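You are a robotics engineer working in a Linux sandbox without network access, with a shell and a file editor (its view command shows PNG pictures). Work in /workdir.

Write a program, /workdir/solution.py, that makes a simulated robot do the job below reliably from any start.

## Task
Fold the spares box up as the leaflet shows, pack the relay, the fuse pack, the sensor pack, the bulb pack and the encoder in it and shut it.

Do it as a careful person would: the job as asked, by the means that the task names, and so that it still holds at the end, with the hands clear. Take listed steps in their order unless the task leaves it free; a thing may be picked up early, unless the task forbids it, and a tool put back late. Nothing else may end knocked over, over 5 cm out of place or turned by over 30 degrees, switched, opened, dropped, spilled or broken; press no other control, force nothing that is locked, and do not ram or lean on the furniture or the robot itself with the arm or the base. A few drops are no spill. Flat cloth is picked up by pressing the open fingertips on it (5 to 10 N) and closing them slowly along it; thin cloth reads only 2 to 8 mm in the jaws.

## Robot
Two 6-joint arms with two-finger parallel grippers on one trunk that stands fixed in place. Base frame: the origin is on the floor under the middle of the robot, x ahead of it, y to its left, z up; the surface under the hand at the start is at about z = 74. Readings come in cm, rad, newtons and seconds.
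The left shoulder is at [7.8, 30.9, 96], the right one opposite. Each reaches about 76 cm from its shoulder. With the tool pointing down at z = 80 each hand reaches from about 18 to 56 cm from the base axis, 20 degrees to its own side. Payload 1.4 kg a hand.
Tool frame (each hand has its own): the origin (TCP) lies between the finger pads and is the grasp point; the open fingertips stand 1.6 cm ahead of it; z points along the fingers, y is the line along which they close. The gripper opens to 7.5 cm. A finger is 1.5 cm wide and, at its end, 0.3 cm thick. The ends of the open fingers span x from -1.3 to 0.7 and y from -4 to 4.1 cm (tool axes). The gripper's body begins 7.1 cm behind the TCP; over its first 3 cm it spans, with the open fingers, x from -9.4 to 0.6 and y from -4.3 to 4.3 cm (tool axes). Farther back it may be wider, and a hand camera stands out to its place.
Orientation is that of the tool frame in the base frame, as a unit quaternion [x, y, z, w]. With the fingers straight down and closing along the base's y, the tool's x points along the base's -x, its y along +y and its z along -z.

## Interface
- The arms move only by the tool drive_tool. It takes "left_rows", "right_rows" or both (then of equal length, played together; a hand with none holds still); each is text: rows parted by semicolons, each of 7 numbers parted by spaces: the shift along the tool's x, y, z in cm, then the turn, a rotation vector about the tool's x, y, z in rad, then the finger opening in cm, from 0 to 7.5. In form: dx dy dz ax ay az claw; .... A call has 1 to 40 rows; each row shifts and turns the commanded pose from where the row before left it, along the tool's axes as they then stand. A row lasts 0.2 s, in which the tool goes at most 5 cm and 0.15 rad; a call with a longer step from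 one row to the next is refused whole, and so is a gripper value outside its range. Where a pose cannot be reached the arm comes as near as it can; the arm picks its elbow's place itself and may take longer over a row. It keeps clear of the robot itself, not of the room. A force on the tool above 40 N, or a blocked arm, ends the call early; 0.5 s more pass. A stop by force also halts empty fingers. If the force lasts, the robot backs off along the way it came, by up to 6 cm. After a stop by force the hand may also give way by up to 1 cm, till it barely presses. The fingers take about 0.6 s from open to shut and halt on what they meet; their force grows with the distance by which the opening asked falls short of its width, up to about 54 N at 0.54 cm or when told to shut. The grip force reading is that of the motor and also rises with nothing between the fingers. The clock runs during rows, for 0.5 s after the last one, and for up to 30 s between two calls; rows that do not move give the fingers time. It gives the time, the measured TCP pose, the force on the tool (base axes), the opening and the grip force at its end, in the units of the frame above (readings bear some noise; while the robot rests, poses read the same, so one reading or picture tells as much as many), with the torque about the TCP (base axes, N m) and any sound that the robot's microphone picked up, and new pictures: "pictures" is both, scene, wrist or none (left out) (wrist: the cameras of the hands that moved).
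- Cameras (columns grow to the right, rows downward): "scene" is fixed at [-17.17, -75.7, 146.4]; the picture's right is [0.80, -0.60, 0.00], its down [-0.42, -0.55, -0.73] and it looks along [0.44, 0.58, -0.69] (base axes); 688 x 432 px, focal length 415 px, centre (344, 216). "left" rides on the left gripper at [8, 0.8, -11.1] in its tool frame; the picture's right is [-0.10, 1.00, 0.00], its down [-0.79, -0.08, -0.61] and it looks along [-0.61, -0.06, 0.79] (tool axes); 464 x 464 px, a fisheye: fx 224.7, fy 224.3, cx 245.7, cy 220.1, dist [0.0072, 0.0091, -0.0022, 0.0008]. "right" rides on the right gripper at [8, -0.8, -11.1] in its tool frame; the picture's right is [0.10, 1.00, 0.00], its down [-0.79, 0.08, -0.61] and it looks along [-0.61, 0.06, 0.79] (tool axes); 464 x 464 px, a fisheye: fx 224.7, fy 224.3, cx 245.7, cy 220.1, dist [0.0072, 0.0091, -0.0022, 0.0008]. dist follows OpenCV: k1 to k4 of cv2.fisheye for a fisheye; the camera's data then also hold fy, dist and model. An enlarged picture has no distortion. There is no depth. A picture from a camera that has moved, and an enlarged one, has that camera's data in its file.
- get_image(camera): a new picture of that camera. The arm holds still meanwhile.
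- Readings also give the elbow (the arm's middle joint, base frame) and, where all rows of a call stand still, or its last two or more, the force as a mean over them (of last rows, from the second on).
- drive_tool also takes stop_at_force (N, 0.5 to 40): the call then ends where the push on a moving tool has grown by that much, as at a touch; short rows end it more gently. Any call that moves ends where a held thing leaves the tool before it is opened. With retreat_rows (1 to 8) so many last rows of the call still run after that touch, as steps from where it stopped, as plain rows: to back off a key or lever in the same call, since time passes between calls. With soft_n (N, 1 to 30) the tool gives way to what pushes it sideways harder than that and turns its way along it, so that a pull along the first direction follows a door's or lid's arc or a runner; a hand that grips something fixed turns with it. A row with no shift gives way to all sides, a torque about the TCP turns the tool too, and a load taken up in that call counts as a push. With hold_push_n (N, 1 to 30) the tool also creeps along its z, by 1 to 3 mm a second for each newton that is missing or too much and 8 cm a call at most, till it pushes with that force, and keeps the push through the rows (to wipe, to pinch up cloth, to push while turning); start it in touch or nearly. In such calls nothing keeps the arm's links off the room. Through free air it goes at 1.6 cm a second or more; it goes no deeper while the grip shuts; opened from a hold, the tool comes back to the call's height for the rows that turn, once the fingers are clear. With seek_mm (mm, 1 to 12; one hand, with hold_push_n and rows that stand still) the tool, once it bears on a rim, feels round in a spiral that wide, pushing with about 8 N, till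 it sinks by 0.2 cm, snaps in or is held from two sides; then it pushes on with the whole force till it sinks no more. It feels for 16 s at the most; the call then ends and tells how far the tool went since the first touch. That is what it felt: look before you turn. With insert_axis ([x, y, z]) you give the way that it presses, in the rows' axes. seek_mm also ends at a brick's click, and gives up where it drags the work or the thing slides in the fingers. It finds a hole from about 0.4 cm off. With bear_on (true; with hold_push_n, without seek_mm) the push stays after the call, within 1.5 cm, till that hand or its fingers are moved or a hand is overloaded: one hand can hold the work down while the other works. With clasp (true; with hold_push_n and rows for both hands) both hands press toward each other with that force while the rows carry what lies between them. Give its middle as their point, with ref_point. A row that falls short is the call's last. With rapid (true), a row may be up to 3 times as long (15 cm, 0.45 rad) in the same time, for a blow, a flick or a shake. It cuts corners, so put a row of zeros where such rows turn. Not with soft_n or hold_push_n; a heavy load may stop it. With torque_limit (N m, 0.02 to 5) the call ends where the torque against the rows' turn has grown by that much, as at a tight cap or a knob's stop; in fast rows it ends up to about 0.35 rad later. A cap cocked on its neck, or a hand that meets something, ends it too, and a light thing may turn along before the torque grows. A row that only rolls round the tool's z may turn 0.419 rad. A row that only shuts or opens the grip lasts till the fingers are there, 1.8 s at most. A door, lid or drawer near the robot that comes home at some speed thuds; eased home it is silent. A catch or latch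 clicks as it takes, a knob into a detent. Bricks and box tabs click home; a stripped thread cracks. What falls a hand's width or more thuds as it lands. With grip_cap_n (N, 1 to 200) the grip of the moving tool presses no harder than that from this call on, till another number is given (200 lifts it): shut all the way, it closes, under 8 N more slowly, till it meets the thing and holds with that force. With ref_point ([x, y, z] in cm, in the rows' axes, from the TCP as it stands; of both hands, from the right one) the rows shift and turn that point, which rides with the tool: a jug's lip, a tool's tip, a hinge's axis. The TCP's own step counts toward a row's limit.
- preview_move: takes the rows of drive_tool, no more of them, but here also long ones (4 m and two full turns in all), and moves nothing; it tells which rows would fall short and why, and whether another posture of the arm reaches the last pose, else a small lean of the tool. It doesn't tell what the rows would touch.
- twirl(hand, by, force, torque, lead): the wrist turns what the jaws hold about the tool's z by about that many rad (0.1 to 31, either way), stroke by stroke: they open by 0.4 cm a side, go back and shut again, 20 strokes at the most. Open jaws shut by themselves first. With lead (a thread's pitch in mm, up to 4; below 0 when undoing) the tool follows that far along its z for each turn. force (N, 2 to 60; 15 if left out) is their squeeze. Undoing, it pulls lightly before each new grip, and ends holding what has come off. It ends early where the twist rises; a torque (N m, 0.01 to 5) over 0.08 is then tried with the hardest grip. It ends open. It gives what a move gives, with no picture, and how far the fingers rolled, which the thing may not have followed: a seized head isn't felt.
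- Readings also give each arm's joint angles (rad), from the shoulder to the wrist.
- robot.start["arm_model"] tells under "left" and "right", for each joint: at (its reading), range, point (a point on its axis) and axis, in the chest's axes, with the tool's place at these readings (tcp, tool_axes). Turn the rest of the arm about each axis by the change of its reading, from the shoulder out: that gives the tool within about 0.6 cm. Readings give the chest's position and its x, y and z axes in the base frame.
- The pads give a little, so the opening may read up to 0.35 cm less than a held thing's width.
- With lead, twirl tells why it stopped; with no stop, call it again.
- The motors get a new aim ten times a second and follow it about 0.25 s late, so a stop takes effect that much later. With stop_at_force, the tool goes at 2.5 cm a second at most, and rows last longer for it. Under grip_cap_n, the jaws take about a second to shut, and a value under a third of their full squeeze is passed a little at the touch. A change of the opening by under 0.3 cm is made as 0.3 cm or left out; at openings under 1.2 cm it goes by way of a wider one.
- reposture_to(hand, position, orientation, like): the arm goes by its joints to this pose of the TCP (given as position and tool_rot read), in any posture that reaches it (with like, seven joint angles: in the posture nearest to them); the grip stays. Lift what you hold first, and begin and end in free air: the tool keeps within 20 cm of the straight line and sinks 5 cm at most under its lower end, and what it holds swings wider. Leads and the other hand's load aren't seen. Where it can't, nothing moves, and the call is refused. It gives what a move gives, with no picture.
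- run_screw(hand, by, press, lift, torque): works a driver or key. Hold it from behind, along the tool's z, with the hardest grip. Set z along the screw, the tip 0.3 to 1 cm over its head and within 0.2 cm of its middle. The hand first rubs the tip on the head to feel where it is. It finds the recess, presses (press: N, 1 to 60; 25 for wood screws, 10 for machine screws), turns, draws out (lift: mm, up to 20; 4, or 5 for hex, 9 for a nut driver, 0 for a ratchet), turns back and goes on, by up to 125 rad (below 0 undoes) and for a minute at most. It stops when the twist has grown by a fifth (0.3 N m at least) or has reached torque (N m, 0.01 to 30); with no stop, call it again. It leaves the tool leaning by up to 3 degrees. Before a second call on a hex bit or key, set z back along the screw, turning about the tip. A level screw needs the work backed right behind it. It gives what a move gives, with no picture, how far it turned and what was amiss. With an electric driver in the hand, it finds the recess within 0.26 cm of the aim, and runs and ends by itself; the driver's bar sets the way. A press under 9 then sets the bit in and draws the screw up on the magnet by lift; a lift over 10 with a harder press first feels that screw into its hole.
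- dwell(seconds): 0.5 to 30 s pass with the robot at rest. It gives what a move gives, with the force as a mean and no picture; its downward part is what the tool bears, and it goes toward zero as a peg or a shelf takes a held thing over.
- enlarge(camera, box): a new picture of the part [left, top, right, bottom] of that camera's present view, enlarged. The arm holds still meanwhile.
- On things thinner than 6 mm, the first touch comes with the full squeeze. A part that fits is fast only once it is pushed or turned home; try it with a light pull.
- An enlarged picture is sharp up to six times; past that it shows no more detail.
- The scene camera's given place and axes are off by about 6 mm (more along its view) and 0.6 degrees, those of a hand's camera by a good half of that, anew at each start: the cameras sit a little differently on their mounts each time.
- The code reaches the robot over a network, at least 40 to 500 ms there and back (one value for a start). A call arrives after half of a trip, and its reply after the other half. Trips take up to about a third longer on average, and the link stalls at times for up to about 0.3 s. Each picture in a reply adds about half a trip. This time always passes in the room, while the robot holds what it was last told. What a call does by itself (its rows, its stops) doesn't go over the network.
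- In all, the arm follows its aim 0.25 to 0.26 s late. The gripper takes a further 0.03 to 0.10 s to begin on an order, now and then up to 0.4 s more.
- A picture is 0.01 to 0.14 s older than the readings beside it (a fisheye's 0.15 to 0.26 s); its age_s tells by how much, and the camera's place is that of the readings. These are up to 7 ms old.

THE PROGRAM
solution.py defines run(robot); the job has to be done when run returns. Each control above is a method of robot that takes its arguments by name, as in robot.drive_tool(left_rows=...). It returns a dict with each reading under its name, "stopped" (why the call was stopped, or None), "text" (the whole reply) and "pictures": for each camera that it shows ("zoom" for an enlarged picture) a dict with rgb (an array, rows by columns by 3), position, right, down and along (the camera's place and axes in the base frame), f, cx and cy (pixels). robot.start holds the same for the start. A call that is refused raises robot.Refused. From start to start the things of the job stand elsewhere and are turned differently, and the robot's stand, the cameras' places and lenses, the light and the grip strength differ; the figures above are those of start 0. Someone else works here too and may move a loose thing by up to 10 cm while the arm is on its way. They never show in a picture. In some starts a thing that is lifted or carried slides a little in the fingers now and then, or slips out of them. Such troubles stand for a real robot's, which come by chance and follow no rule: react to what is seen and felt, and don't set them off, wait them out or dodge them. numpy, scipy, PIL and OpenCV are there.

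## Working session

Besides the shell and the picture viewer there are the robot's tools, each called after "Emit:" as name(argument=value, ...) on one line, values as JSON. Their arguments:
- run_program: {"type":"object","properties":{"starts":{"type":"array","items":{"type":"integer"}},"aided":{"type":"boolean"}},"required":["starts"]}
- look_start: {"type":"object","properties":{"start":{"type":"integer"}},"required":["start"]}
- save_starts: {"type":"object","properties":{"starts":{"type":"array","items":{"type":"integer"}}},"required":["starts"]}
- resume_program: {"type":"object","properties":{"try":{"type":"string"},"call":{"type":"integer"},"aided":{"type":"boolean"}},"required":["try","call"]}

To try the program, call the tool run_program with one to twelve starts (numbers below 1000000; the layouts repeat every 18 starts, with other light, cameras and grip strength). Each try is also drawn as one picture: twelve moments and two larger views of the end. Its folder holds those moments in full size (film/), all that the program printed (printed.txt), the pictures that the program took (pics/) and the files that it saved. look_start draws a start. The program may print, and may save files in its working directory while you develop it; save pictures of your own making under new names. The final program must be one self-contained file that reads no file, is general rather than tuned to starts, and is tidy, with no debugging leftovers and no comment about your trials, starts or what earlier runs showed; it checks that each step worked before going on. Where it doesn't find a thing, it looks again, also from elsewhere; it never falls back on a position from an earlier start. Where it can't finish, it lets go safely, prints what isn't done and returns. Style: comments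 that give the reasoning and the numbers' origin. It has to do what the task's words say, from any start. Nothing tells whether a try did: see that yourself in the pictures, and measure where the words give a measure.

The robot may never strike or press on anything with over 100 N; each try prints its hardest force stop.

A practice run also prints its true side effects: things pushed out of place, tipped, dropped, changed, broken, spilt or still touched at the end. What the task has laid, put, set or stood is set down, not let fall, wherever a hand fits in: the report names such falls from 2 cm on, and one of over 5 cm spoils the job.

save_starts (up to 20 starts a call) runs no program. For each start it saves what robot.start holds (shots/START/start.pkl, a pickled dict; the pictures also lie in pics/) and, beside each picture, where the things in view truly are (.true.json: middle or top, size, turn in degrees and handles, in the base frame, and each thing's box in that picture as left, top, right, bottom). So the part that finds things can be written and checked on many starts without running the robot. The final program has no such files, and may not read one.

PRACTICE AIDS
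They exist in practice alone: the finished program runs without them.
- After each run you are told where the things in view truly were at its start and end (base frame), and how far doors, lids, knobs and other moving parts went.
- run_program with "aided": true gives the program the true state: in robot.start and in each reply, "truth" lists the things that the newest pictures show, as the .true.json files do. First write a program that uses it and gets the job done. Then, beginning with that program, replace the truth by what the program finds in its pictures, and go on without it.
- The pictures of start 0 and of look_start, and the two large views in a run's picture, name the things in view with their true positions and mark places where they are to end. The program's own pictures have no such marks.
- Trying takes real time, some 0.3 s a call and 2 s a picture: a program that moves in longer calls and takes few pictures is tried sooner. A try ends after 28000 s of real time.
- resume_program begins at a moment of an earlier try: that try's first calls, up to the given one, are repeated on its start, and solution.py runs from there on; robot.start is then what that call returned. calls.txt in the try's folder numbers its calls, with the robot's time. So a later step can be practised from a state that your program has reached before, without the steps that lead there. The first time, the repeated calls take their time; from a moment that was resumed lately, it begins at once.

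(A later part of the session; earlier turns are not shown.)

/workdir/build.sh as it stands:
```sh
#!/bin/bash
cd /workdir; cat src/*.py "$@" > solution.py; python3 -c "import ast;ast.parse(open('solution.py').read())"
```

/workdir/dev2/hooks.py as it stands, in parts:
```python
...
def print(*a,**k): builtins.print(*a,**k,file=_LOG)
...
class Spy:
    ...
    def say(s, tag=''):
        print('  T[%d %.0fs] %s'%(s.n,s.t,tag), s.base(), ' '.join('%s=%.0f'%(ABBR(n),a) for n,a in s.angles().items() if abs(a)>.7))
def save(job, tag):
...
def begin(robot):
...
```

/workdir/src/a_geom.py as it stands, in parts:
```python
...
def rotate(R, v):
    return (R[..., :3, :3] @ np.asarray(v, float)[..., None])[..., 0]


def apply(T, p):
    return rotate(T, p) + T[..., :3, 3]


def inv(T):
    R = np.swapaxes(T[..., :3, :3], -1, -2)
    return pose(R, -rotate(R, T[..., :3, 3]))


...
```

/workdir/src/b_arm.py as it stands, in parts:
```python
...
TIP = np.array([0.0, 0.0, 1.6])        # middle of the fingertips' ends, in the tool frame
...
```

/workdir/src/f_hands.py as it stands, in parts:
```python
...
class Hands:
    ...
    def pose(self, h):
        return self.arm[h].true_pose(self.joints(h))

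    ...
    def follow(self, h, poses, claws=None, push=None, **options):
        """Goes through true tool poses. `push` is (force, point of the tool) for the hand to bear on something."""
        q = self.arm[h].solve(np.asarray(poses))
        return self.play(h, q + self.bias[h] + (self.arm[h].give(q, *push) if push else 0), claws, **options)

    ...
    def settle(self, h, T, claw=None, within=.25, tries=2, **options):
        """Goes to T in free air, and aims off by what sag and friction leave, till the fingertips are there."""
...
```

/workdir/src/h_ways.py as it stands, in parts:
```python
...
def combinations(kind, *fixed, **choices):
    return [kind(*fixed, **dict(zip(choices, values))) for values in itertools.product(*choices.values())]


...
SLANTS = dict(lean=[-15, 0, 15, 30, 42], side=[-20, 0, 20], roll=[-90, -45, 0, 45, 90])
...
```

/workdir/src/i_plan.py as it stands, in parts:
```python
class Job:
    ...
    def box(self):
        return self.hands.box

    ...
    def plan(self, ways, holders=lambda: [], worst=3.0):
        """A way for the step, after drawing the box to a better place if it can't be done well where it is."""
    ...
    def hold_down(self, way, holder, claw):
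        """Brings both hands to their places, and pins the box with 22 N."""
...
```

```bash
cd /workdir && cat src/f_hands.py src/g_survey.py
```

```text
# ---------------------------------------------------------------------------------------------------- moving
# Where an idle hand waits (joint angles): folded up high on its own side, pointing down and away from the work.
PARKED = {"left": np.array([.5, -.2, 1.7, 1.2, 0, 0]), "right": np.array([-.9, -.2, 1.7, 1.2, 0, 0])}


class Hands:
    """Drives the arms, by aims for their joints, and keeps them off the room, the box and each other."""

    def __init__(self, robot):
        self.robot, self.now = robot, dict(robot.start)
        self.arm = {h: Arm(robot.start, h) for h in HANDS}
        self.aim = {h: self.joints(h) for h in HANDS}
        self.claw = {h: OPEN for h in HANDS}
        self.bias = {h: np.zeros(6) for h in HANDS}      # how far the joints rest short of their aims
        self.adrift = set(HANDS)                         # hands whose aim is known only roughly, as after a stop
        self.room = self.box = None

    def joints(self, h):
        return self.arm[h].joints(self.now[h + "_joint angles"])

    def pose(self, h):
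        return self.arm[h].true_pose(self.joints(h))

    def opening(self, h):
        return self.now[h + "_opening"]

    def state(self, h):
        return self.joints(h), self.claw[h]

    def play(self, h, aims, claws=None, step=4.0, still=0, **options):
        """Goes through the aims, by at most `step` cm a row. Returns why the robot stopped short, if it did."""
        arm, aims = self.arm[h], np.reshape(aims, (-1, 6))
        claws = np.broadcast_to(np.clip(self.claw[h] if claws is None else claws, 0, OPEN), len(aims))
        path = [np.r_[self.aim[h], self.claw[h]]]
        for goal in np.c_[np.clip(aims, arm.low + .02, arm.high - .02), claws]:
            T = arm.read_pose(np.linspace(path[-1], goal, 11)[:, :6])
            D = inv(T[:-1]) @ T[1:]
            rows = 10 * max(norm(D[:, :3, 3]).max() / step, norm(rotvec(D[:, :3, :3])).max() / min(.14, step * .06))
            path += list(np.linspace(path[-1], goal, int(rows) + 2)[1:])
        path = np.array(path + path[-1:] * still)
        pictures = options.pop("pictures", "none")
        for first in range(0, len(path) - 1, 40):
            part = path[first:first + 41]
            T = arm.read_pose(part[:, :6])
            D = inv(T[:-1]) @ T[1:]
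            rows = ";".join(" ".join("%.6f" % v for v in row) for row in np.c_[D[:, :3, 3], rotvec(D[:, :3, :3]), part[1:, 6]])
            self.now.update(self.robot.drive_tool(**{h + "_rows": rows}, **options,
                                                  pictures=pictures if first + 41 >= len(path) else "none"))
            self.aim[h], self.claw[h] = part[-1, :6], part[-1, 6]
            if self.now["stopped"]:
                # After a stop the robot's aim is where the hand stands.
                self.aim[h] = self.joints(h)
                self.adrift.add(h)
                return self.now["stopped"]
        return None

    def follow(self, h, poses, claws=None, push=None, **options):
        """Goes through true tool poses. `push` is (force, point of the tool) for the hand to bear on something."""
        q = self.arm[h].solve(np.asarray(poses))
        return self.play(h, q + self.bias[h] + (self.arm[h].give(q, *push) if push else 0), claws, **options)

    def glide(self, h, T, claw=None, **options):
        """Goes to T in a straight line."""
        here = self.pose(h)
        t = np.linspace(0, 1, int(norm(T[:3, 3] - here[:3, 3]) / 2.5) + 2)[1:]
        return self.follow(h, blend(here, T, t), claw, **options)

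    def settle(self, h, T, claw=None, within=.25, tries=2, **options):
        """Goes to T in free air, and aims off by what sag and friction leave, till the fingertips are there."""
        stopped = self.glide(h, T, claw, **options)
        for _ in range(tries):
            if stopped or norm(apply(self.pose(h), TIP) - apply(T, TIP)) < within:
                break
            self.bias[h] = np.clip(self.bias[h] + self.arm[h].solve(T) - self.joints(h), -.06, .06)
            stopped = self.follow(h, T)
        return stopped

    def resync(self, h):
        """Rows are steps from the robot's own aim, so in free air that aim is set anew wherever it may differ from ours."""
        if h in self.adrift:
            aim = self.joints(h)
            self.now.update(self.robot.reposture_to(hand=h, position=self.now[h + "_position"], orientation=self.now[h + "_tool_rot"]))
            self.aim[h] = aim
            self.adrift.discard(h)

    def grip(self, h, claw, force=200):
        self.play(h, self.aim[h], claw, still=1, grip_cap_n=force)
        return self.opening(h)

    def clearance(self, h, q, opening, cloud=None, other=None, tips=True):
        """The least gap (cm) between the arm at each posture and the table, the room, `cloud` and the other arm
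        (`other`: its postures and openings). Without `tips`, the fingers' ends may touch the table and the cloud."""
        c, r = self.arm[h].balls(q, opening)
        counts = np.where(tips | (np.arange(len(r)) >= TIPS), 0, np.inf)
        gap = np.minimum(self.room.gap(c), c[..., 2] - TABLE + counts)
        if cloud is not None and len(cloud):
            gap = np.minimum(gap, cKDTree(cloud).query(c)[0] + counts)
        if other is not None:
            c2, r2 = self.arm[OTHER[h]].balls(*other)
            gap = np.minimum(gap, (norm(c[..., None, None, :] - c2.reshape(-1, len(r2), 3)) - r2).min((-1, -2)))
        return (gap - r).min(-1)

    def route(self, h, goal, claw):
        """A way through the joints' space: straight if that is free, else over ever higher ends."""
        arm, start = self.arm[h], self.joints(h)
        lifted = lambda q, by: np.clip(arm.solve(raised(arm.true_pose(q), by)), arm.low + .08, arm.high - .08)
        gap = lambda q: self.clearance(h, q, max(claw, self.claw[h]), self.box.cloud(), self.state(OTHER[h]))
        ways = [[goal]] + [[lifted(start, a), lifted(goal, b), goal] for a in (4, 9, 15) for b in (4, 9, 15)]
        ways += [[lifted(start, 9), via, lifted(goal, 9), goal] for via in (PARKED[h], np.r_[goal[0], PARKED[h][1:5], goal[5]])]
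        best, worst = None, -np.inf
        for way in ways:
            q = np.vstack([np.linspace(a, b, 16) for a, b in zip([start] + way, way)])
            # Near its ends a way can't be freer than they are; from there it should gain room quickly, up to 3 cm.
            tip = apply(arm.read_pose(q), TIP)
            ends = gap(np.array([start, goal]))
            wanted = np.minimum(3, np.minimum(ends[0] + .2 * norm(tip - tip[0]), ends[1] + .2 * norm(tip - tip[-1])))
            short = (gap(q) - wanted).min()
            if short > worst:
                best, worst = way, short
            if worst > -.3:
                break
        return best, worst > -2

    def travel(self, h, goal, claw=None, **options):
        """Takes the hand through free air to these joint angles."""
        claw = self.claw[h] if claw is None else claw
        self.resync(h)
        way, free = self.route(h, goal, claw)
        if not free and norm(self.joints(OTHER[h]) - PARKED[OTHER[h]]) > .3:
            self.park(OTHER[h])
            way, free = self.route(h, goal, claw)
        if not free:
            raise Failed("no free way for the %s hand" % h)
        if self.play(h, np.array(way) + self.bias[h], claw, step=4.8, **options):
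            raise Failed("the %s hand was stopped on its way: %s" % (h, self.now["stopped"]))
        if norm(self.joints(h) - self.aim[h]) > .12:
            self.adrift.add(h)
            raise Failed("the %s hand did not get to its place %s" % (h, np.degrees(self.joints(h) - self.aim[h])))

    def park(self, h):
        if norm(self.joints(h) - PARKED[h]) > .15:
            self.travel(h, PARKED[h])

    def picture(self, h):
        """The hand's view. Its picture is up to 0.26 s older than the readings, so the arm must have come to rest."""
        self.play(h, self.aim[h], pictures="wrist")
        return self.view(h)

    def view(self, camera):
        view = View(self.now["pictures"][camera], self.arm[camera].camera(self.joints(camera)) if camera in HANDS else None)
        for h in set(HANDS) - {camera}:
            centres, radii = self.arm[h].balls(self.joints(h), self.claw[h])
            view.hide(centres[-8:], radii[-8:] + 2.5)
        return view

    def viewpoints(self, h, points, near, far, count=3000):
        """Postures at which the hand's camera has these points well in view, from `near` to `far` cm off."""
        arm, random = self.arm[h], np.random.default_rng(0)
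        along = unit(np.c_[random.uniform(-1.3, 1.3, (count, 2)), -np.ones(count)])
        R = frame(along, random.normal(size=(count, 3)))
        eye = points.mean(0) - along * random.uniform(near, far, (count, 1))
        # The fingers hide the picture's lower middle, so the points are put 12 degrees above its centre.
        q = arm.solve(pose(R @ turn(X, -12), eye) @ inv(arm.mount))
        q = q[arm.room(q) > 8]
        q = q[self.clearance(h, q, OPEN, self.box.cloud(), self.state(OTHER[h])) > 5]
        d = unit(apply(inv(arm.camera(q))[:, None], points))
        return q, ((abs(d[..., :2]).max(-1) < sin(50)) & (d[..., 2] > .4) & (d[..., 1] < .35)).mean(1)


# ---------------------------------------------------------------------------------------------------- the survey
STIFF = np.full(len(NAMES), .01)       # a spread for creases that are known to be flat


def calibrate(arms, blank, shots):
    """Fits both arms' calibrations and the flat blank's place to the edge points of all shots (hand, joints, view,
    points). Returns the blank and how many pixels each shot's points miss it by."""
    def misses(x):
        arms["left"].cal, arms["right"].cal = x[:48].reshape(2, 24) * Arm.SPREAD
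        base = blank.moved(*x[48:]).base
        return [((view.pixel(apply(base, flat), arms[h].camera(q)) - seen) * n).sum(1) for h, q, view, (_, flat, n, seen) in shots]

    # As in refine(), a point counts as good to 2 pixels. The blank may shift by some 2 cm against the scene's picture.
    x = least_squares(lambda x: np.r_[np.concatenate(misses(x)) / 2, x[:48], x[48:] / [2, 2, 4]],
                      np.r_[arms["left"].cal / Arm.SPREAD, arms["right"].cal / Arm.SPREAD, 0, 0, 0], max_nfev=6).x
    rest = [np.sqrt(np.mean(m ** 2)) for m in misses(x)]
    for h, q, view, _ in shots:
        view.T = arms[h].camera(q)
    return blank.moved(*x[48:]), rest


def flat_on_table(box):
    return Box(pose(turn(Z, heading(box.base)), [*box.base[:2, 3], TABLE + CARD / 2]), box.angles)


def survey(hands):
    """Finds the blank, and uses it as a chart on which each arm learns where its hand truly is: the motors' readings
    are off by up to 6 degrees. The same pictures then give the map of the table. Returns those pictures."""
    first = [hands.view(camera) for camera in ("scene", *HANDS)]
    blank, score = find_blank(first)
    if score < 300:
        raise Failed("the blank is not in sight")
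    hands.box = flat_on_table(refine(first[0], search(first[0], blank, 3, {}), 1, STIFF)[0])
    hands.room = Room(first[:1], hands.box)
    shots = []
    for h in ("right", "left"):
        hands.park(OTHER[h])
        places, share = hands.viewpoints(h, apply(hands.box.base, RIM[::10] * (1, 1 if h == "right" else .6, 1)) +
                                         (h == "left") * 10 * Y, 24, 45, 8000)
        places = places[share > .8]
        if len(places) < 8:
            raise Failed("the %s hand can't get a view of the blank" % h)
        # Eight postures as unlike each other as can be, visited in the order of the hand's roll.
        chosen = [places[0]]
        for _ in range(7):
            chosen.append(places[norm((places[:, None] - chosen) * [2, 2, 2, 1.5, 1.5, 1]).min(1).argmax()])
        for q in sorted(chosen, key=lambda q: q[5]):
            hands.travel(h, q)
            view = hands.picture(h)
            _, points, bad = refine(view, search(view, hands.box, 4, {}), 3, STIFF, (20, 12, 8, 5, 3))
            if points and len(points[0]) > 60 + bad:
                shots.append((h, hands.joints(h), view, points))
                hands.box, rest = calibrate(hands.arm, hands.box, shots)
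                hands.room = Room(first[:1] + [shot[2] for shot in shots], hands.box)
                continue
            if True:
                print(h, "bad", points and len(points[0]), bad)
    return [shot[2] for shot in shots]
```

```bash
cd /workdir && cat src/h_ways.py; cat dev2/hooks.py dev2/x2.py
```

```text
# ---------------------------------------------------------------------------------------------------- ways to work
class Way:
    """One way to do a step: the hand, and its key poses and openings in the box's frame. The hand has to keep off the
    box but for the panels in `ignores`, and bears on the points in `stands`, which need the table under them."""
    cost, stands, ignores = 0.0, np.zeros((1, 3)), []


def combinations(kind, *fixed, **choices):
    return [kind(*fixed, **dict(zip(choices, values))) for values in itertools.product(*choices.values())]


def crease(name, station):
    """A frame on a crease: x out along the flat panel, y along the crease, z up."""
    k = NAMES.index(name)
    out = np.cross(Z, AXIS[k])
    return pose(np.column_stack([out, np.cross(Z, out), Z]), PIVOT[k] + abs(AXIS[k]) * station)


class Astride(Way):
    """A hand astride a crease, closing across it. `sign` says which way round the hand is, and `lean` how far it
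    leans along the crease. A positive tilt raises the outer finger."""

    def __init__(self, name, hand, station, sign, lean):
        self.name, self.hand, self.station, self.sign, self.lean = name, hand, station, sign, lean
        self.frame = crease(name, station)
        self.cost = abs(lean) / 30

    def finger(self, opening, side):
        """The tip of the outer (1) or inner (-1) finger, in the tool frame."""
        return TIP + np.asarray(side * self.sign * opening / 2)[..., None] * Y

    def at(self, tilt, opening, x, z, side=-1):
        """The pose with that finger's tip at (x, z) of the crease's frame."""
        R = turn(Y, -np.asarray(tilt, float)) @ turn(X, self.lean) @ frame(-Z, self.sign * Y)
        place = np.asarray(x)[..., None] * X + (np.asarray(z)[..., None] + .5 * abs(sin(self.lean))) * Z
        return self.frame @ placed(R, place, self.finger(np.asarray(opening, float), side))


class Fold(Astride):
    """One finger pins the card inside the crease, the other works the flap from outside, up to a tilt of `tilt`."""
    GAP = .6                           # between the outer pad and the flap's edge, for the hand to come down

    def __init__(self, box, name, hand, station, sign, lean, tilt):
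        super().__init__(name, hand, station, sign, lean)
        k = NAMES.index(name)
        if name == "inner":            # it bends at two creases 0.7 cm apart, as if at one between them
            self.frame = self.frame @ pose(p=-.34 * X)
        x = np.arange(3, 6, .02)
        self.length = x[_inside(k, apply(self.frame, x[:, None] * X)) > 0].max()
        self.angle = box[name] + (box["top"] if name == "inner" else 0)
        self.inset = min(5.6, OPEN - self.GAP - self.length * max(cos(self.angle), 0))
        self.tilt, self.cost = tilt, self.cost + (42 - tilt) / 15
        self.openings = np.array([OPEN, OPEN, 3, OPEN])
        self.poses = self.at([-2, -2, tilt, tilt], self.openings, -self.inset, [self.length * sin(self.angle) + 2.5, .15, .15, .15])
        self.stands = apply(self.frame, [[-self.inset, 0, 0], [0, 0, 0]])
        self.ignores = [n for n, own in zip(NAMES, CARRIES[k]) if own]


class Hold(Astride):
    """A grip on both faces of a standing side wall, by which the box is drawn over the table."""

    def __init__(self, name, hand, station, sign, lean):
        super().__init__(name, hand, station, sign, lean)
        self.openings = np.array([5, 5, 0])
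        self.poses = self.at(0, 0, np.array([.8, .8, 0]), [7, 2.2, 2.2])
        self.ignores = [name]


def slanted(hands, hand, point, lean, side, roll):
    """A rotation, in the box's frame, for a hand over this point of the box: leaning out from the arm's foot and to
    one side, and rolled from the middle of its wrist's range."""
    base = hands.box.base
    out = unit((apply(base, point) - hands.arm[hand].foot) * [1, 1, 0])
    return base[:3, :3].T @ turn(out, side) @ turn(np.cross(out, Z), lean) @ frame(-Z, -out) @ turn(Z, roll)


SLANTS = dict(lean=[-15, 0, 15, 30, 42], side=[-20, 0, 20], roll=[-90, -45, 0, 45, 90])


class Press(Way):
    """Shut fingers that pin the flat card to the table while the other hand works."""

    def __init__(self, hands, near, hand, spot, lean, side, roll):
        self.hand, self.stands, self.openings = hand, np.array([[*spot, .15]]), np.zeros(2)
        self.poses = placed(slanted(hands, hand, self.stands[0], lean, side, roll), self.stands + [[0, 0, 7], [0, 0, .3]], TIP)
        # The nearer to the work, the less the box tends to turn about the fingers.
        self.cost = norm(self.stands[0] - near) / 8 + np.hypot(lean, side) / 40


class EarPush(Way):
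    """Shut fingers that swing an ear in, 3.5 cm from its crease. It springs back by nearly half, so it is taken to
    its limit of 135 degrees; the soft arm and the wall give way by some 30 degrees more."""
    ANGLES = np.arange(-30, 166, 15)

    def __init__(self, hands, name, hand, lean, side, roll):
        self.hand, self.ignores = hand, [name]
        k = NAMES.index(name)
        sx, sy = np.sign(OUTLINE[k].mean(0))
        wall = Box(np.eye(4), hands.box.angles).panels()[PARENT[k]]
        swing = wall @ about(PIVOT[k], AXIS[k], self.ANGLES)
        self.arc, self.across = apply(swing, [13.1 * sx, 11.3 * sy, -.5]), rotate(swing, Z)
        R = slanted(hands, hand, self.arc[8], lean, side, roll)
        # The fingers reach 1 cm below the arc, which runs 1.2 cm under the ear's top edge.
        self.path = placed(R, self.arc, TIP - Z / -R[2, 2])
        self.poses = np.concatenate([raised(self.path[:1], 4), self.path[[0, 4, 8, 11]], raised(self.path[8:9], 4)])
        self.openings = np.zeros(len(self.poses))
        self.cost = np.hypot(lean, side) / 20


# ======================================================================== development hooks
import pickle, glob, os, time, traceback
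np.set_printoptions(precision=2, suppress=True, linewidth=220)
import builtins
_LOG=open('log.txt','w',buffering=1)
def print(*a,**k): builtins.print(*a,**k,file=_LOG)
SHORT={'front wall':'front','wall top':'top','inner wall':'inner','back wall':'back','lid flap':'flap','left lid wing':'left wing','right lid wing':'right wing'}
ABBR=lambda n:n.replace('right ','R').replace('left ','L').replace('front ear','fe').replace('back ear','be')
class Spy:
    """counts the calls, keeps the truth"""
    def __init__(s, robot):
        s._r=robot; s.start=robot.start; s.Refused=robot.Refused; s.n=0; s.truth={}; s.fresh={}; s.t=0; s.note(robot.start)
    def note(s, r):
        s.t=r.get('time_s',s.t)
        if r.get('truth'):
            s.fresh={t['name']:t for t in r['truth']}; s.truth.update(s.fresh)
        for l in r.get('text','').split('\n'):
            if 'sound' in l.lower() or 'heard' in l.lower(): print('   [%d] %s'%(s.n,l[:150]))
        if r.get('stopped'): print('   [%d] STOP %s'%(s.n,r['stopped'][:170]))
    def __getattr__(s, k):
        f=getattr(s._r,k)
        def g(**kw):
            r=f(**kw); s.n+=1; s.note(r); return r
        return g
    def angles(s, fresh=True):
        return {SHORT.get(n[11:],n[11:]):t['now'] for n,t in (s.fresh if fresh else s.truth).items() if n.startswith('spares box ') and 'now' in t}
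    def base(s):
        t=s.truth.get('spares box'); return t and (*t['centre'],t['yaw'],t['tilt'])
    def say(s, tag=''):
        print('  T[%d %.0fs] %s'%(s.n,s.t,tag), s.base(), ' '.join('%s=%.0f'%(ABBR(n),a) for n,a in s.angles().items() if abs(a)>.7))
def save(job, tag):
    H=job if isinstance(job,Hands) else job.hands
    spy=H.robot; H.robot=None
    def plain(o):
        if isinstance(o,(Hands,Arm,Room,Box)) or type(o).__name__ in('Job','Item'): return ('#obj',type(o).__name__,plain(o.__dict__))
        if isinstance(o,View): return None
        if isinstance(o,dict): return {k:plain(v) for k,v in o.items() if k not in('pictures','truth')}
        if isinstance(o,list): return [plain(v) for v in o]
        return o
    pickle.dump((spy.n,spy.t,tag,H.now['left_joint angles'],H.now['right_joint angles'],spy.truth,plain(job)),open('ck_%d_%s.pkl'%(spy.n,tag.replace(' ','_')),'wb'))
    H.robot=spy; print('CK',spy.n,tag,'%.0fs'%spy.t)
def build(o):
    if isinstance(o,tuple) and len(o)==3 and isinstance(o[0],str) and o[0]=='#obj':
        x=object.__new__(globals()[o[1]]); x.__dict__.update(build(o[2])); return x
    if isinstance(o,dict): return {k:build(v) for k,v in o.items()}
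    if isinstance(o,list): return [build(v) for v in o]
    return o
def restore(spy):
    st=spy.start; best=None
    for f in sorted(glob.glob('/workdir/runs/*/ck_*.pkl'),reverse=True)[:600]:
        c=pickle.load(open(f,'rb'))
        d=abs(c[1]-st['time_s'])*.01+norm(np.array(c[3])-st['left_joint angles'])+norm(np.array(c[4])-st['right_joint angles'])
        if best is None or d<best[0]: best=(d,f,c)
    d,f,c=best; print('restored',f,'%.3f'%d)
    job=build(c[6]); H=job if isinstance(job,Hands) else job.hands
    H.__dict__.setdefault('adrift',set())
    H.robot=spy; H.now.update(st); spy.n=c[0]; spy.truth={**c[5],**spy.truth}
    return job,c[2]
def room_picture(r,box,name):
    im=np.zeros(GRID.shape,np.uint8);im[r.inland>0]=(160,90,60);im[r.things]=(0,200,0);im[r.to_tall==0]=(255,255,255)
    c=np.clip(np.round((box.cloud()[:,:2]-CORNER)/CELL).astype(int),0,[219,319]);im[c[:,0],c[:,1]]=(0,200,255)
    cv2.imwrite(name,im[::-1,::-1])
def _tell(s,way,tag):
    H=s.hands;h=way.hand;spy=H.robot;op=H.opening(h)
    M=inv(s.box.base@way.frame)@H.pose(h)
    print('     %s: in'%tag,apply(M,way.finger(op,-1)),'out',apply(M,way.finger(op,1)),'tilt %.1f op %.2f g%.0f'%(atan(M[0,2],-M[2,2]),op,H.now[h+'_gripper_force']),'F',np.round(H.now[h+'_force']).astype(int),end='')
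    if spy.lastpic==spy.n: spy.say()
    else: print()
Job.tell=_tell
_note=Spy.note
def note(s,r):
    _note(s,r)
    if r.get('pictures'): s.lastpic=s.n
Spy.note=note
_look=Job.look
def look(s,h,ranges={},slack=1.0,**kw):
    before=s.box;spy=s.hands.robot;t0=time.process_time()
    ok=_look(s,h,ranges,slack,**kw);H=s.hands;b=s.box;t=spy.angles(False)
    pickle.dump(dict(pic=dict(H.now['pictures'][h]),T=H.arm[h].camera(H.joints(h)),base=before.base,angles=before.angles,ranges=ranges,slack=slack,truth=t,fresh=spy.angles(),tbase=spy.base(),after=(b.base,b.angles)),open('look_%03d.pkl'%spy.n,'wb'))
    D=inv(before.base)@b.base
    print('  look[%d %.0fs]'%(spy.n,spy.t),h[0],'ok' if ok else 'BAD','d',D[:3,3],'%.1f'%heading(D),'at',b.base[:2,3].round(1),'%.0f'%heading(b.base),'true',spy.base(),' '.join('%s=%.0f/%s'%(ABBR(n),b[n],'%.0f'%t[n]+('' if n in spy.angles() else '?') if n in t else '?') for n in NAMES if abs(b[n])>1 or abs(t.get(n,0))>1),'cpu%.1f'%(time.process_time()-t0))
    if getattr(spy,'cheat',False): H.box=b.bent({n:a for n,a in spy.angles().items() if n in ranges})
    return ok
Job.look=look
def begin(robot):
    spy=Spy(robot)
    if robot.start['time_s']>0:
        job,tag=restore(spy)
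        if isinstance(job,Hands):
            H=job;job=object.__new__(Job);job.hands=H
        return job,tag
    job=Job(spy);survey(job.hands);save(job,'survey');return job,'survey'

def run(robot):
    job,tag=begin(robot);job.hands.robot.cheat=True
    try:
        job.hands.park('left')
        for name in ('right side','left side','right side'):
            if not job.fold(name,70): print('NO WAY',name)
        save(job,'sides')
        for name in ('right back ear','left back ear','left front ear','right front ear'):
            for k in range(2):
                if job.box[name]<68: job.swing_ear(name)
        save(job,'ears')
        job.fold('inner',55)
        save(job,'inner')
    except Exception: print(traceback.format_exc()[-900:])
```

```bash
cd /workdir && cat src/i_plan.py; ls runs; ls runs/020_start17 runs/020_start17/pics | head -120
```

```text
class Job:
    def __init__(self, robot):
        self.hands = Hands(robot)

    @property
    def box(self):
        return self.hands.box

    # ------------------------------------------------------------------------------------------------ planning
    def costs(self, ways, bases):
        """[way, place of the box]: low for a plain way with the joints far from their stops and near where they are;
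        infinite if it is out of reach or would bear on air."""
        table = np.full((len(ways), len(bases)), np.inf)
        for row, way in zip(table, ways):
            arm = self.hands.arm[way.hand]
            fit = np.flatnonzero(lookup(self.hands.room.inland, apply(bases[:, None], way.stands)).min(1) > 1)
            fit = fit[arm.room(arm.solve(bases[fit] @ way.poses[1])) > 4]
            q = arm.solve(bases[fit, None] @ way.poses)
            room = arm.room(q).min(1)
            row[fit] = np.where(room > 4, way.cost + 8 / np.maximum(room, 4) + .2 * norm(q[:, 0] - self.hands.joints(way.hand)), np.inf)
        return table

    def gap(self, way, base, partner=None):
        solve = lambda w: self.hands.arm[w.hand].solve(base @ w.poses)
        cloud = Box(base, self.box.angles).cloud(way.ignores)
        return self.hands.clearance(way.hand, solve(way), way.openings, cloud[cloud[:, 2] > TABLE + .6],
                                    partner and (solve(partner), partner.openings), tips=False).min()

    def choose(self, ways, holders, bases, effort=0):
        """The best way, with a way for the other hand to hold the box if `holders` are given, and the box's place."""
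        cost, second = self.costs(ways, bases) + effort, self.costs(holders, bases)
        other = np.array([[w.hand != h for w in holders] for h in HANDS], bool).reshape(2, -1)
        for row, way in zip(cost, ways if holders else []):
            row += second[other[HANDS.index(way.hand)]].min(0, initial=np.inf)
        budget = 1500
        while budget > 0 and np.isfinite(cost).any():
            w, b = np.unravel_index(cost.argmin(), cost.shape)
            cost[w, b], budget = np.inf, budget - 1
            cost[w] += .05                 # so that one hopeless way, or place, doesn't use up all the tries
            cost[:, b] += .02
            if self.gap(ways[w], bases[b]) < .3:
                continue
            if not holders:
                return ways[w], None, bases[b]
            mates = np.where(other[HANDS.index(ways[w].hand)], second[:, b], np.inf)
            for k in np.argsort(mates)[:min(np.isfinite(mates).sum(), 150):3]:
                budget -= 1
                if self.gap(holders[k], bases[b], ways[w]) > .5:
                    return ways[w], holders[k], bases[b]
        return None

    def places(self):
        """Where the box can be drawn to by a standing wall: the places, the effort and the grip for each."""
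        room, box = self.hands.room, self.box
        walls = [n for n in ("right side", "left side") if box[n] > 50]
        grips = combinations(Hold, name=walls, hand=HANDS, station=[-4, 0, 4], sign=[1, -1], lean=[-25, 0, 25])
        grips = [g for g, c in zip(grips, self.costs(grips, box.base[None])) if np.isfinite(c) and self.gap(g, box.base) > .3]
        if not grips:
            return None
        steps = np.array(list(itertools.product(range(-16, 17, 2), range(-16, 17, 2), range(-48, 49, 8))), float)
        moved = lambda d: pose(turn(Z, heading(box.base) + d[:, 2]), box.base[:3, 3] + d * [1, 1, 0])
        rim = apply(inv(box.base) @ box.panels()[RIM_PANEL[::3]], RIM[::3])
        # The box keeps 1 cm from everything on its way, and its weight stays well on the table.
        least = min(1, room.gap(apply(box.base, rim)).min())
        for point in (np.zeros(3), box.cloud().mean(0) @ box.base[:3, :3] + inv(box.base)[:3, 3]):
            steps = steps[lookup(room.inland, apply(moved(steps), point)) > 4]
        for part in (1, .75, .5, .25):
            steps = steps[room.gap(apply(moved(part * steps)[:, None], rim)).min(1) >= least - (part < 1) * .5]
        cost = np.maximum(self.costs(grips, moved(steps)), self.costs(grips, moved(steps / 2))) + self.costs(grips, box.base[None])
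        effort = norm(steps * [1, 1, .3]) / 10 + .2 * cost.min(0)
        return moved(steps), effort, [grips[k] for k in cost.argmin(0)]

    def plan(self, ways, holders=lambda: [], worst=3.0):
        """A way for the step, after drawing the box to a better place if it can't be done well where it is."""
        for _ in range(3):
            found = self.choose(ways(), holders(), self.box.base[None])
            cost = self.costs(found[:1], self.box.base[None])[0, 0] if found else np.inf
            places = self.places() if cost > worst else None
            better = places and self.choose(ways(), holders(), *places[:2])
            if not better or self.costs(better[:1], better[2][None])[0, 0] > cost - 1:
                break
            self.draw(places[2][norm(places[0] - better[2]).sum(1).argmin()], better[2])
        else:
            found = self.choose(ways(), holders(), self.box.base[None])
        return found and found[:2]

    # ------------------------------------------------------------------------------------------------ looking
    def look(self, h, ranges={}, slack=1.0):
        """Corrects the box's place, and the angles of the named creases within their ranges, from the hand's picture."""
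        view = self.hands.picture(h)
        spread = np.array([20 if n in ranges else .01 if self.box[n] == 0 else 2 for n in NAMES])
        box, points, bad = refine(view, search(view, self.box, slack, ranges), .1, spread)
        good = points is not None and len(points[0]) > 25 + bad
        if good:
            self.hands.box = box
        return good

    def approach(self, way, claw):
        """Takes the hand to the first pose of its way, and looks from there."""
        hands, h = self.hands, way.hand
        goal = hands.arm[h].solve(self.box.base @ way.poses[0])
        far = norm(goal - hands.joints(h)) > .35
        hands.travel(h, goal, claw, grip_cap_n=200)
        if far:
            self.look(h)

    def bear(self, h, T, point, force):
        """Sets the hand down on the card before it pushes: the aim for a push lies well to one side of the spot."""
        self.hands.follow(h, [T] * 3, push=(-np.array([2, 2, force])[:, None] * Z, point), step=2)

    def draw(self, way, goal):
        """Draws the box to `goal` by one of its walls, held 0.4 cm high so that the hand can't press it on the table."""
        hands, h = self.hands, way.hand
        print("draw", way.name, h, way.station, way.sign, way.lean, goal[:2, 3], heading(goal))
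        self.approach(way, 5)
        base = self.box.base
        hands.settle(h, base @ way.poses[1])
        hands.follow(h, base @ blend(way.poses[1], way.poses[2], [.3, .6, 1, 1]), [3.5, 2, 0, 0], still=2)
        if .1 < hands.opening(h) < .6:
            hands.follow(h, raised(blend(base, goal, np.linspace(0, 1, 7)) @ way.poses[2], .4), step=1.5)
            hands.settle(h, goal @ way.poses[2])
            base = hands.pose(h) @ inv(way.poses[2])
        self.tell(way, "drawn")
        hands.box = flat_on_table(Box(base, self.box.angles))
        hands.follow(h, self.box.base @ way.poses[[2, 1, 0]], [1.5, 5, 5], step=2.5)
        self.look(h, slack=3)

    def hold_down(self, way, holder, claw):
        """Brings both hands to their places, and pins the box with 22 N."""
        hands = self.hands
        for w, c in ((way, claw), (holder, 0), (way, claw)):
            goal = hands.arm[w.hand].solve(self.box.base @ w.poses[0])
            if norm(goal - hands.joints(w.hand)) > .06 or hands.claw[w.hand] != c:
                hands.travel(w.hand, goal, c, grip_cap_n=200)
        hands.settle(holder.hand, self.box.base @ raised(holder.poses[1], 1), within=.5)
        self.bear(holder.hand, self.box.base @ raised(holder.poses[1], -.6), TIP, 22)
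        self.look(way.hand)

    def let_go(self, holder):
        self.hands.follow(holder.hand, self.box.base @ holder.poses[::-1], step=3)

    def swing_ear(self, name):
        hands = self.hands
        spots = [(x, y) for x in (-5, 0, 5) for y in (-16, -10.5, -4, 3, 10.5)]
        near = np.r_[OUTLINE[NAMES.index(name)].mean(0) * [.7, .7], 0]
        found = self.plan(lambda: combinations(EarPush, hands, name, hand=HANDS, **SLANTS),
                          lambda: combinations(Press, hands, near, hand=HANDS, spot=spots, **SLANTS))
        if not found:
            raise Failed("no way to reach the " + name)
        way, holder = found
        h = way.hand
        print(name, h, "%.1f" % way.cost, "holder", holder.stands, "%.1f" % holder.cost)
        self.hold_down(way, holder, 0)
        base = self.box.base
        hands.settle(h, base @ way.path[0], within=.4)
        hands.follow(h, base @ way.path, step=1.2, still=1, pictures="wrist")
        hands.robot.say(str(apply(inv(base @ way.path[-1]) @ hands.pose(h), TIP) - TIP))
        hands.follow(h, base @ np.concatenate([way.path[[11, 9, 7]], raised(way.path[7:8], 5)]), step=2.5)
        self.look(h, {name: (0, 90), NAMES[PARENT[NAMES.index(name)]]: (55, 90)})
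        self.let_go(holder)

    # ------------------------------------------------------------------------------------------------ folding
    def pin(self, way, tilt, opening, claw=None, force=28, **options):
        """Tilts and closes the hand while its inner finger pins the card where it is."""
        tilt, opening = np.broadcast_arrays(np.atleast_1d(tilt), opening)
        # With both tips down the push is shared; it passes to the inner one as the outer one rises.
        point = way.finger(opening, np.interp(tilt, [-2, 3], [-.6, -1]))
        return self.hands.follow(way.hand, self.box.base @ way.at(tilt, opening, -way.inset, -.4), opening if claw is None else claw,
                                 (-force * Z, point), step=1.2, **options)

    def fold_once(self, way):
        hands, h, L, d, angle = self.hands, way.hand, way.length, way.inset, way.angle
        self.approach(way, OPEN)
        hands.settle(h, self.box.base @ way.at(-2, OPEN, -d, 1), within=.15)
        level = -2 if angle < 10 else 0
        self.bear(h, self.box.base @ way.at(level, OPEN, -d, -.4), way.finger(OPEN, -.6), 28)
        self.tell(way, "down %.2f" % d)
        if angle < SLIDES:
            touch = d + L * cos(angle)
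            self.pin(way, level, touch + .1, still=1)
            self.pin(way, level, touch, touch - 1, still=3, grip_cap_n=CAP)
            self.tell(way, "squeeze %.2f" % touch)
            d = np.clip(hands.opening(h) + .1 - L * cos(angle), d - .6, d + .6)
            a = np.arange(angle + 4, 100, 4)
            x, z, up = L * cos(a) + d, L * sin(a) - .15, L * sin(angle) - .15
            opening = np.sqrt(x * x + z * z - up * up)
            tilt = atan(z, x) - atan(up, opening)
            keep = (tilt < way.tilt) & (a < 75)
            tilt, opening = tilt[keep], opening[keep]
            stopped = self.pin(way, tilt, opening, opening - .9, pictures="wrist")
            self.tell(way, "lift %.0f tilt %.0f op %.2f" % (a[keep][-1], tilt[-1], opening[-1]))
        else:
            reach = min(3, (d * sin(way.tilt) - .1) / sin(140 - way.tilt))
            a = np.linspace(80, 150, 9)
            r = np.interp(a, [80, 130], [1, reach])
            x, z = r * cos(a) + .3 * sin(a) + d, r * sin(a) - .3 * cos(a) - .15
            level = np.arange(OPEN, d + .9, -.5)
            tilt, opening = np.minimum(np.r_[0 * level, atan(z, x)], way.tilt), np.r_[level, np.maximum(np.hypot(x, z), 1.3)]
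            stopped = self.pin(way, tilt, opening, grip_cap_n=15, still=1, pictures="wrist")
            self.tell(way, "swept tilt %.0f op %.1f r %.1f" % (tilt[-1], opening[-1], reach))
        # Open with a light hold on the card, and draw back along the fingers.
        M = inv(self.box.base @ way.frame) @ hands.pose(h)
        tilt = atan(M[0, 2], -M[2, 2])
        if stopped:
            hands.grip(h, OPEN)
        else:
            self.pin(way, tilt, np.linspace(hands.opening(h), OPEN, 4)[1:], force=10, grip_cap_n=200)
        out = self.box.base @ way.at(tilt, OPEN, -way.inset, .15) @ pose(p=-3 * Z)
        hover = self.box.base @ way.at([tilt / 2, -2], OPEN, -way.inset, [7, 7.5])
        hands.follow(h, [out, *hover], OPEN)
        self.look(h, {"top": (0, 50), "inner": (0, 50)} if way.name == "inner" else {way.name: (0, 85)}, 3 if stopped else 1.5)

    def fold(self, name, enough):
        stations = [19, 21, 23, 25] if "wing" in name else [-5, -2.5, 0, 2.5, 5]
        for _ in range(8):
            if self.box[name] + (name == "inner") * self.box["top"] >= enough:
                return True
            found = self.plan(lambda: combinations(Fold, self.box, name, hand=HANDS, station=stations, sign=[1, -1],
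                                                   lean=[-30, -15, 0, 15, 30], tilt=[42, 35, 28]))
            if not found:
                return False
            way = found[0]
            print(name, way.hand, way.station, way.sign, way.lean, way.tilt, 'inset %.2f' % way.inset)
            self.fold_once(way)
        raise Failed("the %s doesn't stay up" % name)


SLIDES, CAP = 27, 12
002_start9
003_start6
004_start17
004_start6
005_start6
006_start6
007_start6
008_start6
009_start6
010_start6
011_start6
012_start6
013_start6
014_start6
015_start6
016_start6
017_start14
017_start17
017_start4
017_start6
018_start17
019_start17
020_start17
runs/020_start17:
calls.txt
ck_95_sides.pkl
film
film.png
log.txt
look_037.pkl
look_046.pkl
look_054.pkl
look_063.pkl
look_065.pkl
look_075.pkl
look_086.pkl
look_095.pkl
look_100.pkl
look_105.pkl
pics
printed.txt
solution.py

runs/020_start17/pics:
050_left.json
050_left.png
054_right.json
054_right.png
062_right.json
062_right.png
066_right.json
066_right.png
072_right.json
072_right.png
076_right.json
076_right.png
083_right.json
083_right.png
087_right.json
087_right.png
090_right.json
090_right.png
097_right.json
097_right.png
101_right.json
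101_right.png
110_right.json
110_right.png
114_right.json
114_right.png
120_right.json
120_right.png
124_right.json
124_right.png
130_left.json
130_left.png
133_left.json
133_left.png
136_left.json
136_left.png
```

```bash
cd /workdir && cut -c1-230 runs/020_start17/log.txt | sed 's/out \[[^]]*\] //; s/  */ /g' | tail -32; cat tools/sh.py tools/common.py tools/t3.py; tail -20 runs/020_start17/calls.txt | cut -c1-150; cd tools; python3 sh.py 020_start17 3 130 133 136
```

```text
 squeeze 6.90: in [-2.16 -0.02 -0.51] tilt -2.2 op 6.88 g8 F [ 4 0 29]
 lift 56 tilt 40 op 6.19: in [-2.72 -0.35 -0.85] tilt 37.7 op 5.88 g7 F [ 1 1 30] T[72 174s] (40.2, -12.9, 74.1, 154.0, 0) Lside=60 Rside=72 Rbe=-1
 look[75 180s] r ok d [ 0.94 0.13 -0. ] -0.3 at [ 38.2 -12.4] 153 true (39.0, -12.4, 74.1, 154.0, 0) Rside=72/72? Rfe=-0/-1? Rbe=-1/-1? Lside=28/26 cpu1.0
left side right 5 -1 0 42 inset 2.58
 down 2.58: in [-3.09 -0.06 -0.44] tilt -1.4 op 7.47 g0 F [ 0 -1 28]
 squeeze 6.90: in [-3.04 -0.02 -0.46] tilt -1.6 op 6.85 g14 F [ 4 0 28]
 lift 74 tilt 29 op 5.63: in [-3.3 -0.4 -0.8] tilt 26.0 op 4.81 g0 F [-1 3 31] T[83 193s] (39.0, -12.4, 74.1, 154.0, 0) Lside=84 Rside=72 Rbe=-1
 look[86 198s] r ok d [ 0.16 0.18 -0.03] -0.1 at [ 38. -12.5] 153 true (38.8, -12.4, 74.1, 154.0, 0) Rside=73/72 Rfe=-1/-1? Rbe=-1/-1 Lside=42/41 cpu1.0
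left side right 5 -1 0 42 inset 3.26
 down 3.26: in [-3.3 0.15 -0.44] tilt -0.7 op 7.47 g0 F [ 4 0 28]
 swept tilt 36 op 2.0 r 2.1: in [-3.76 -0.11 -0.76] tilt 34.8 op 2.04 g0 F [-3 -1 28] T[92 210s] (38.8, -12.4, 74.1, 154.0, 0) Lside=134 Rside=72 Rbe=-1
 look[95 216s] r ok d [ 0.19 -0.01 0.01] -0.0 at [ 37.8 -12.4] 153 true (38.6, -12.4, 74.1, 154.0, 0) Rside=73/72 Rfe=-1/-1? Rbe=-1/-1 Lside=71/70 cpu1.0
CK 95 sides 216s
right back ear left 1.2 holder [[ 0. 10.5 0.15]] 1.6
 look[100 230s] l ok d [-0.05 0. 0.02] 0.2 at [ 37.8 -12.4] 153 true (38.6, -12.4, 74.1, 154.0, 0) Rside=72/72 Rfe=-1/-1? Rbe=-1/-1 Lside=70/70 cpu0.2
 T[103 236s] [ 0.31 -1.17 1.43] (38.6, -12.4, 74.1, 154.0, 0) Rside=93 Rbe=1 Lside=70 Rfe=-1
 look[105 239s] l ok d [-0.12 -0.02 -0.01] -0.1 at [ 37.9 -12.4] 153 true (38.6, -12.4, 74.1, 154.0, 0) back=1/0 Rside=72/73 Rfe=-1/-1? Lside=70/70 cpu1.4
right back ear right 0.8 holder [[ 5. -4. 0.15]] 2.1
Traceback (most recent call last):
 File "solution.py", line 1235, in run
 if job.box[name]<68: job.swing_ear(name)
 ~~~~~~~~~~~~~^^^^^^
 File "solution.py", line 1056, in swing_ear
 self.hold_down(way, holder, 0)
 ~~~~~~~~~~~~~~^^^^^^^^^^^^^^^^
 File "solution.py", line 1037, in hold_down
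 hands.travel(w.hand, goal, c, grip_cap_n=200)
 ~~~~~~~~~~~~^^^^^^^^^^^^^^^^^^^^^^^^^^^^^^^^^
 File "solution.py", line 703, in travel
 raise Failed("the %s hand did not get to its place %s" % (h, np.degrees(self.joints(h) - self.aim[h])))
<run_path>.Failed: the right hand did not get to its place [-21.16 10.67 -17.27 -2.91 18.38 -88.32]

from common import *
import os
d='/workdir/runs/'+sys.argv[1];ims=[]
for a in sys.argv[3:]:
    f=(glob.glob(f'{d}/pics/{int(a):03d}_*.png') if a.isdigit() else glob.glob(f'{d}/{a}*'))
    for g in sorted(f):
        im=cv2.imread(g)[...,::-1].copy();cv2.putText(im,os.path.basename(g)[:14],(3,15),0,.5,(255,255,0),1);ims.append(im)
sheet(ims,int(sys.argv[2]),'/workdir/pics/a.png')
import sys,json,glob,pickle,time,numpy as np,cv2
np.set_printoptions(precision=2,suppress=True,linewidth=200)
def load_src(*names):
    g={}
    for n in names:
        f=glob.glob('/workdir/src/'+n+'*.py')[0]
        exec(compile(open(f).read(),f,'exec'),g)
    return g
def pic(path):
    d=json.load(open(path[:-4]+'.json'));d['rgb']=cv2.imread(path)[...,::-1].copy();return d
def sheet(ims,cols,path,scale=1):
    ims=[cv2.resize(i,None,fx=scale,fy=scale,interpolation=cv2.INTER_AREA) if scale!=1 else i for i in ims]
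    h=max(i.shape[0] for i in ims);w=max(i.shape[1] for i in ims)
    W=np.zeros((h*((len(ims)+cols-1)//cols),w*cols,3),np.uint8)
    for k,i in enumerate(ims): W[k//cols*h:k//cols*h+i.shape[0],k%cols*w:k%cols*w+i.shape[1]]=i
    cv2.imwrite(path,W[...,::-1])
def truth0(s):
    T={}
    for c in ['scene','left','right']:
        for t in json.load(open(f'/workdir/shots/{s}/pics/000_{c}.true.json'))['things']: T.setdefault(t['name'],t)
    return T
def start(s): return pickle.load(open(f'/workdir/shots/{s}/start.pkl','rb'))
from common import *
import os;os.chdir('/tmp')
exec(open('/workdir/solution.py').read());print=builtins.print
for s in (6,17,14,4):
    c=pickle.load(open(f'/workdir/runs/017_start{s}/ck_34_survey.pkl','rb'));H=build(c[6]);job=object.__new__(Job);job.hands=H
    def draw(way,goal): print('  draw',way.name,way.hand,way.station,way.sign,way.lean,goal[:2,3]-H.box.base[:2,3],wrapped(heading(goal)-heading(H.box.base)));H.box=Box(goal,H.box.angles)
    def once(way): H.box=H.box.bent({way.name:78})
    def hold(way,holder,c): raise StopIteration
    job.draw=draw;job.fold_once=once;job.hold_down=hold
    for name in ('right side','left side','right side'):
        t0=time.time();print(s,name,job.fold(name,70),'%.1f'%(time.time()-t0))
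    for name in ('right back ear','left back ear','left front ear','right front ear'):
        t0=time.time()
        try: job.swing_ear(name)
        except StopIteration: H.box=H.box.bent({name:78})
        except Failed as e: print(e)
        print('%.1f'%(time.time()-t0))
    t0=time.time();print(s,'inner',job.fold('inner',70),'%.1f'%(time.time()-t0))
88 201.7 s drive_tool
89 202.6 s drive_tool
90 203.4 s drive_tool
91 205.3 s drive_tool
92 209.8 s drive_tool
93 212.5 s drive_tool
94 214.9 s drive_tool
95 215.8 s drive_tool
96 224.3 s drive_tool
97 226.8 s drive_tool
98 228.1 s drive_tool
99 229.6 s drive_tool
100 230.4 s drive_tool
101 231.7 s drive_tool
102 232.7 s drive_tool
103 236.4 s drive_tool
104 238.4 s drive_tool
105 239.2 s drive_tool
106 242.3 s drive_tool
107 247.1 s drive_tool
```

View /workdir/start0/pics/000_scene.png

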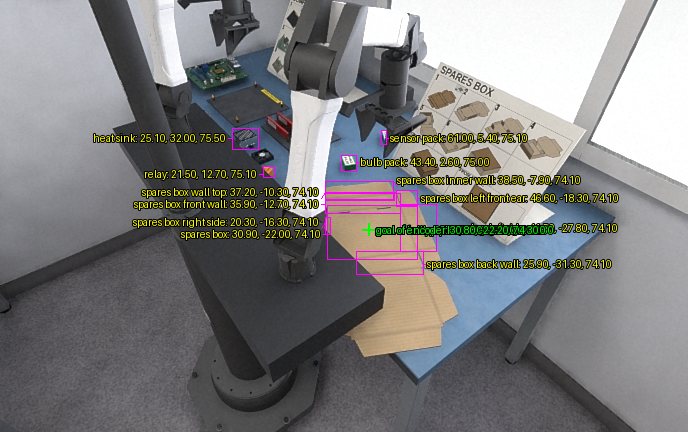

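View /workdir/pics/a.png

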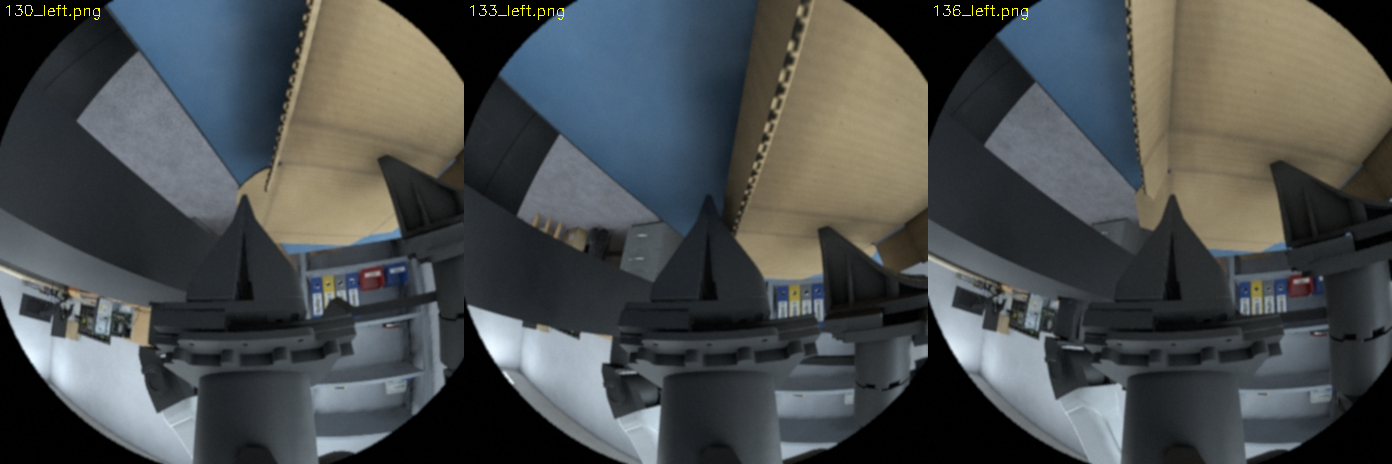

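```bash
cd /workdir && cat > dev2/x3.py <<'EOF'

def run(robot):
    job,tag=begin(robot);job.hands.robot.cheat=True
    self=job;hands=job.hands;spy=hands.robot
    try:
        name='right back ear'
        near=np.array([3,3,0])
        found = self.plan(lambda: combinations(EarPush, hands, name, hand=['right'], **SLANTS),
                          lambda: combinations(Press, hands, near, hand=['left'], spot=[(0,-4),(0,-10.5)], **SLANTS))
        way,holder=found;h=way.hand
        print(way.cost,holder.stands,holder.cost)
        self.hold_down(way, holder, 0)
        base = self.box.base
        hands.settle(h, base @ way.path[0], within=.4)
        save(job,'atear')
        for k,F in ((2,0),(2,3),(2,6),(3,6),(4,6),(5,6),(6,6),(7,6),(8,6),(9,6),(10,6),(11,6),(12,6),(12,0),(8,0),(6,0)):
            hands.follow(h, base@way.path[k], push=(F*rotate(base,way.across[k]),TIP), step=1.2, still=1, pictures='scene')
            p=apply(inv(base)@hands.pose(h),TIP);p0=apply(way.path[k],TIP)
            print(way.ANGLES[k],F,p0,p-p0,np.round(base[:3,:3].T@hands.now[h+'_force'],0),end='');spy.say()
    except Exception: print(traceback.format_exc()[-900:])
EOF
./build.sh dev2/hooks.py dev2/x3.py
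```

```text
(no output)
```

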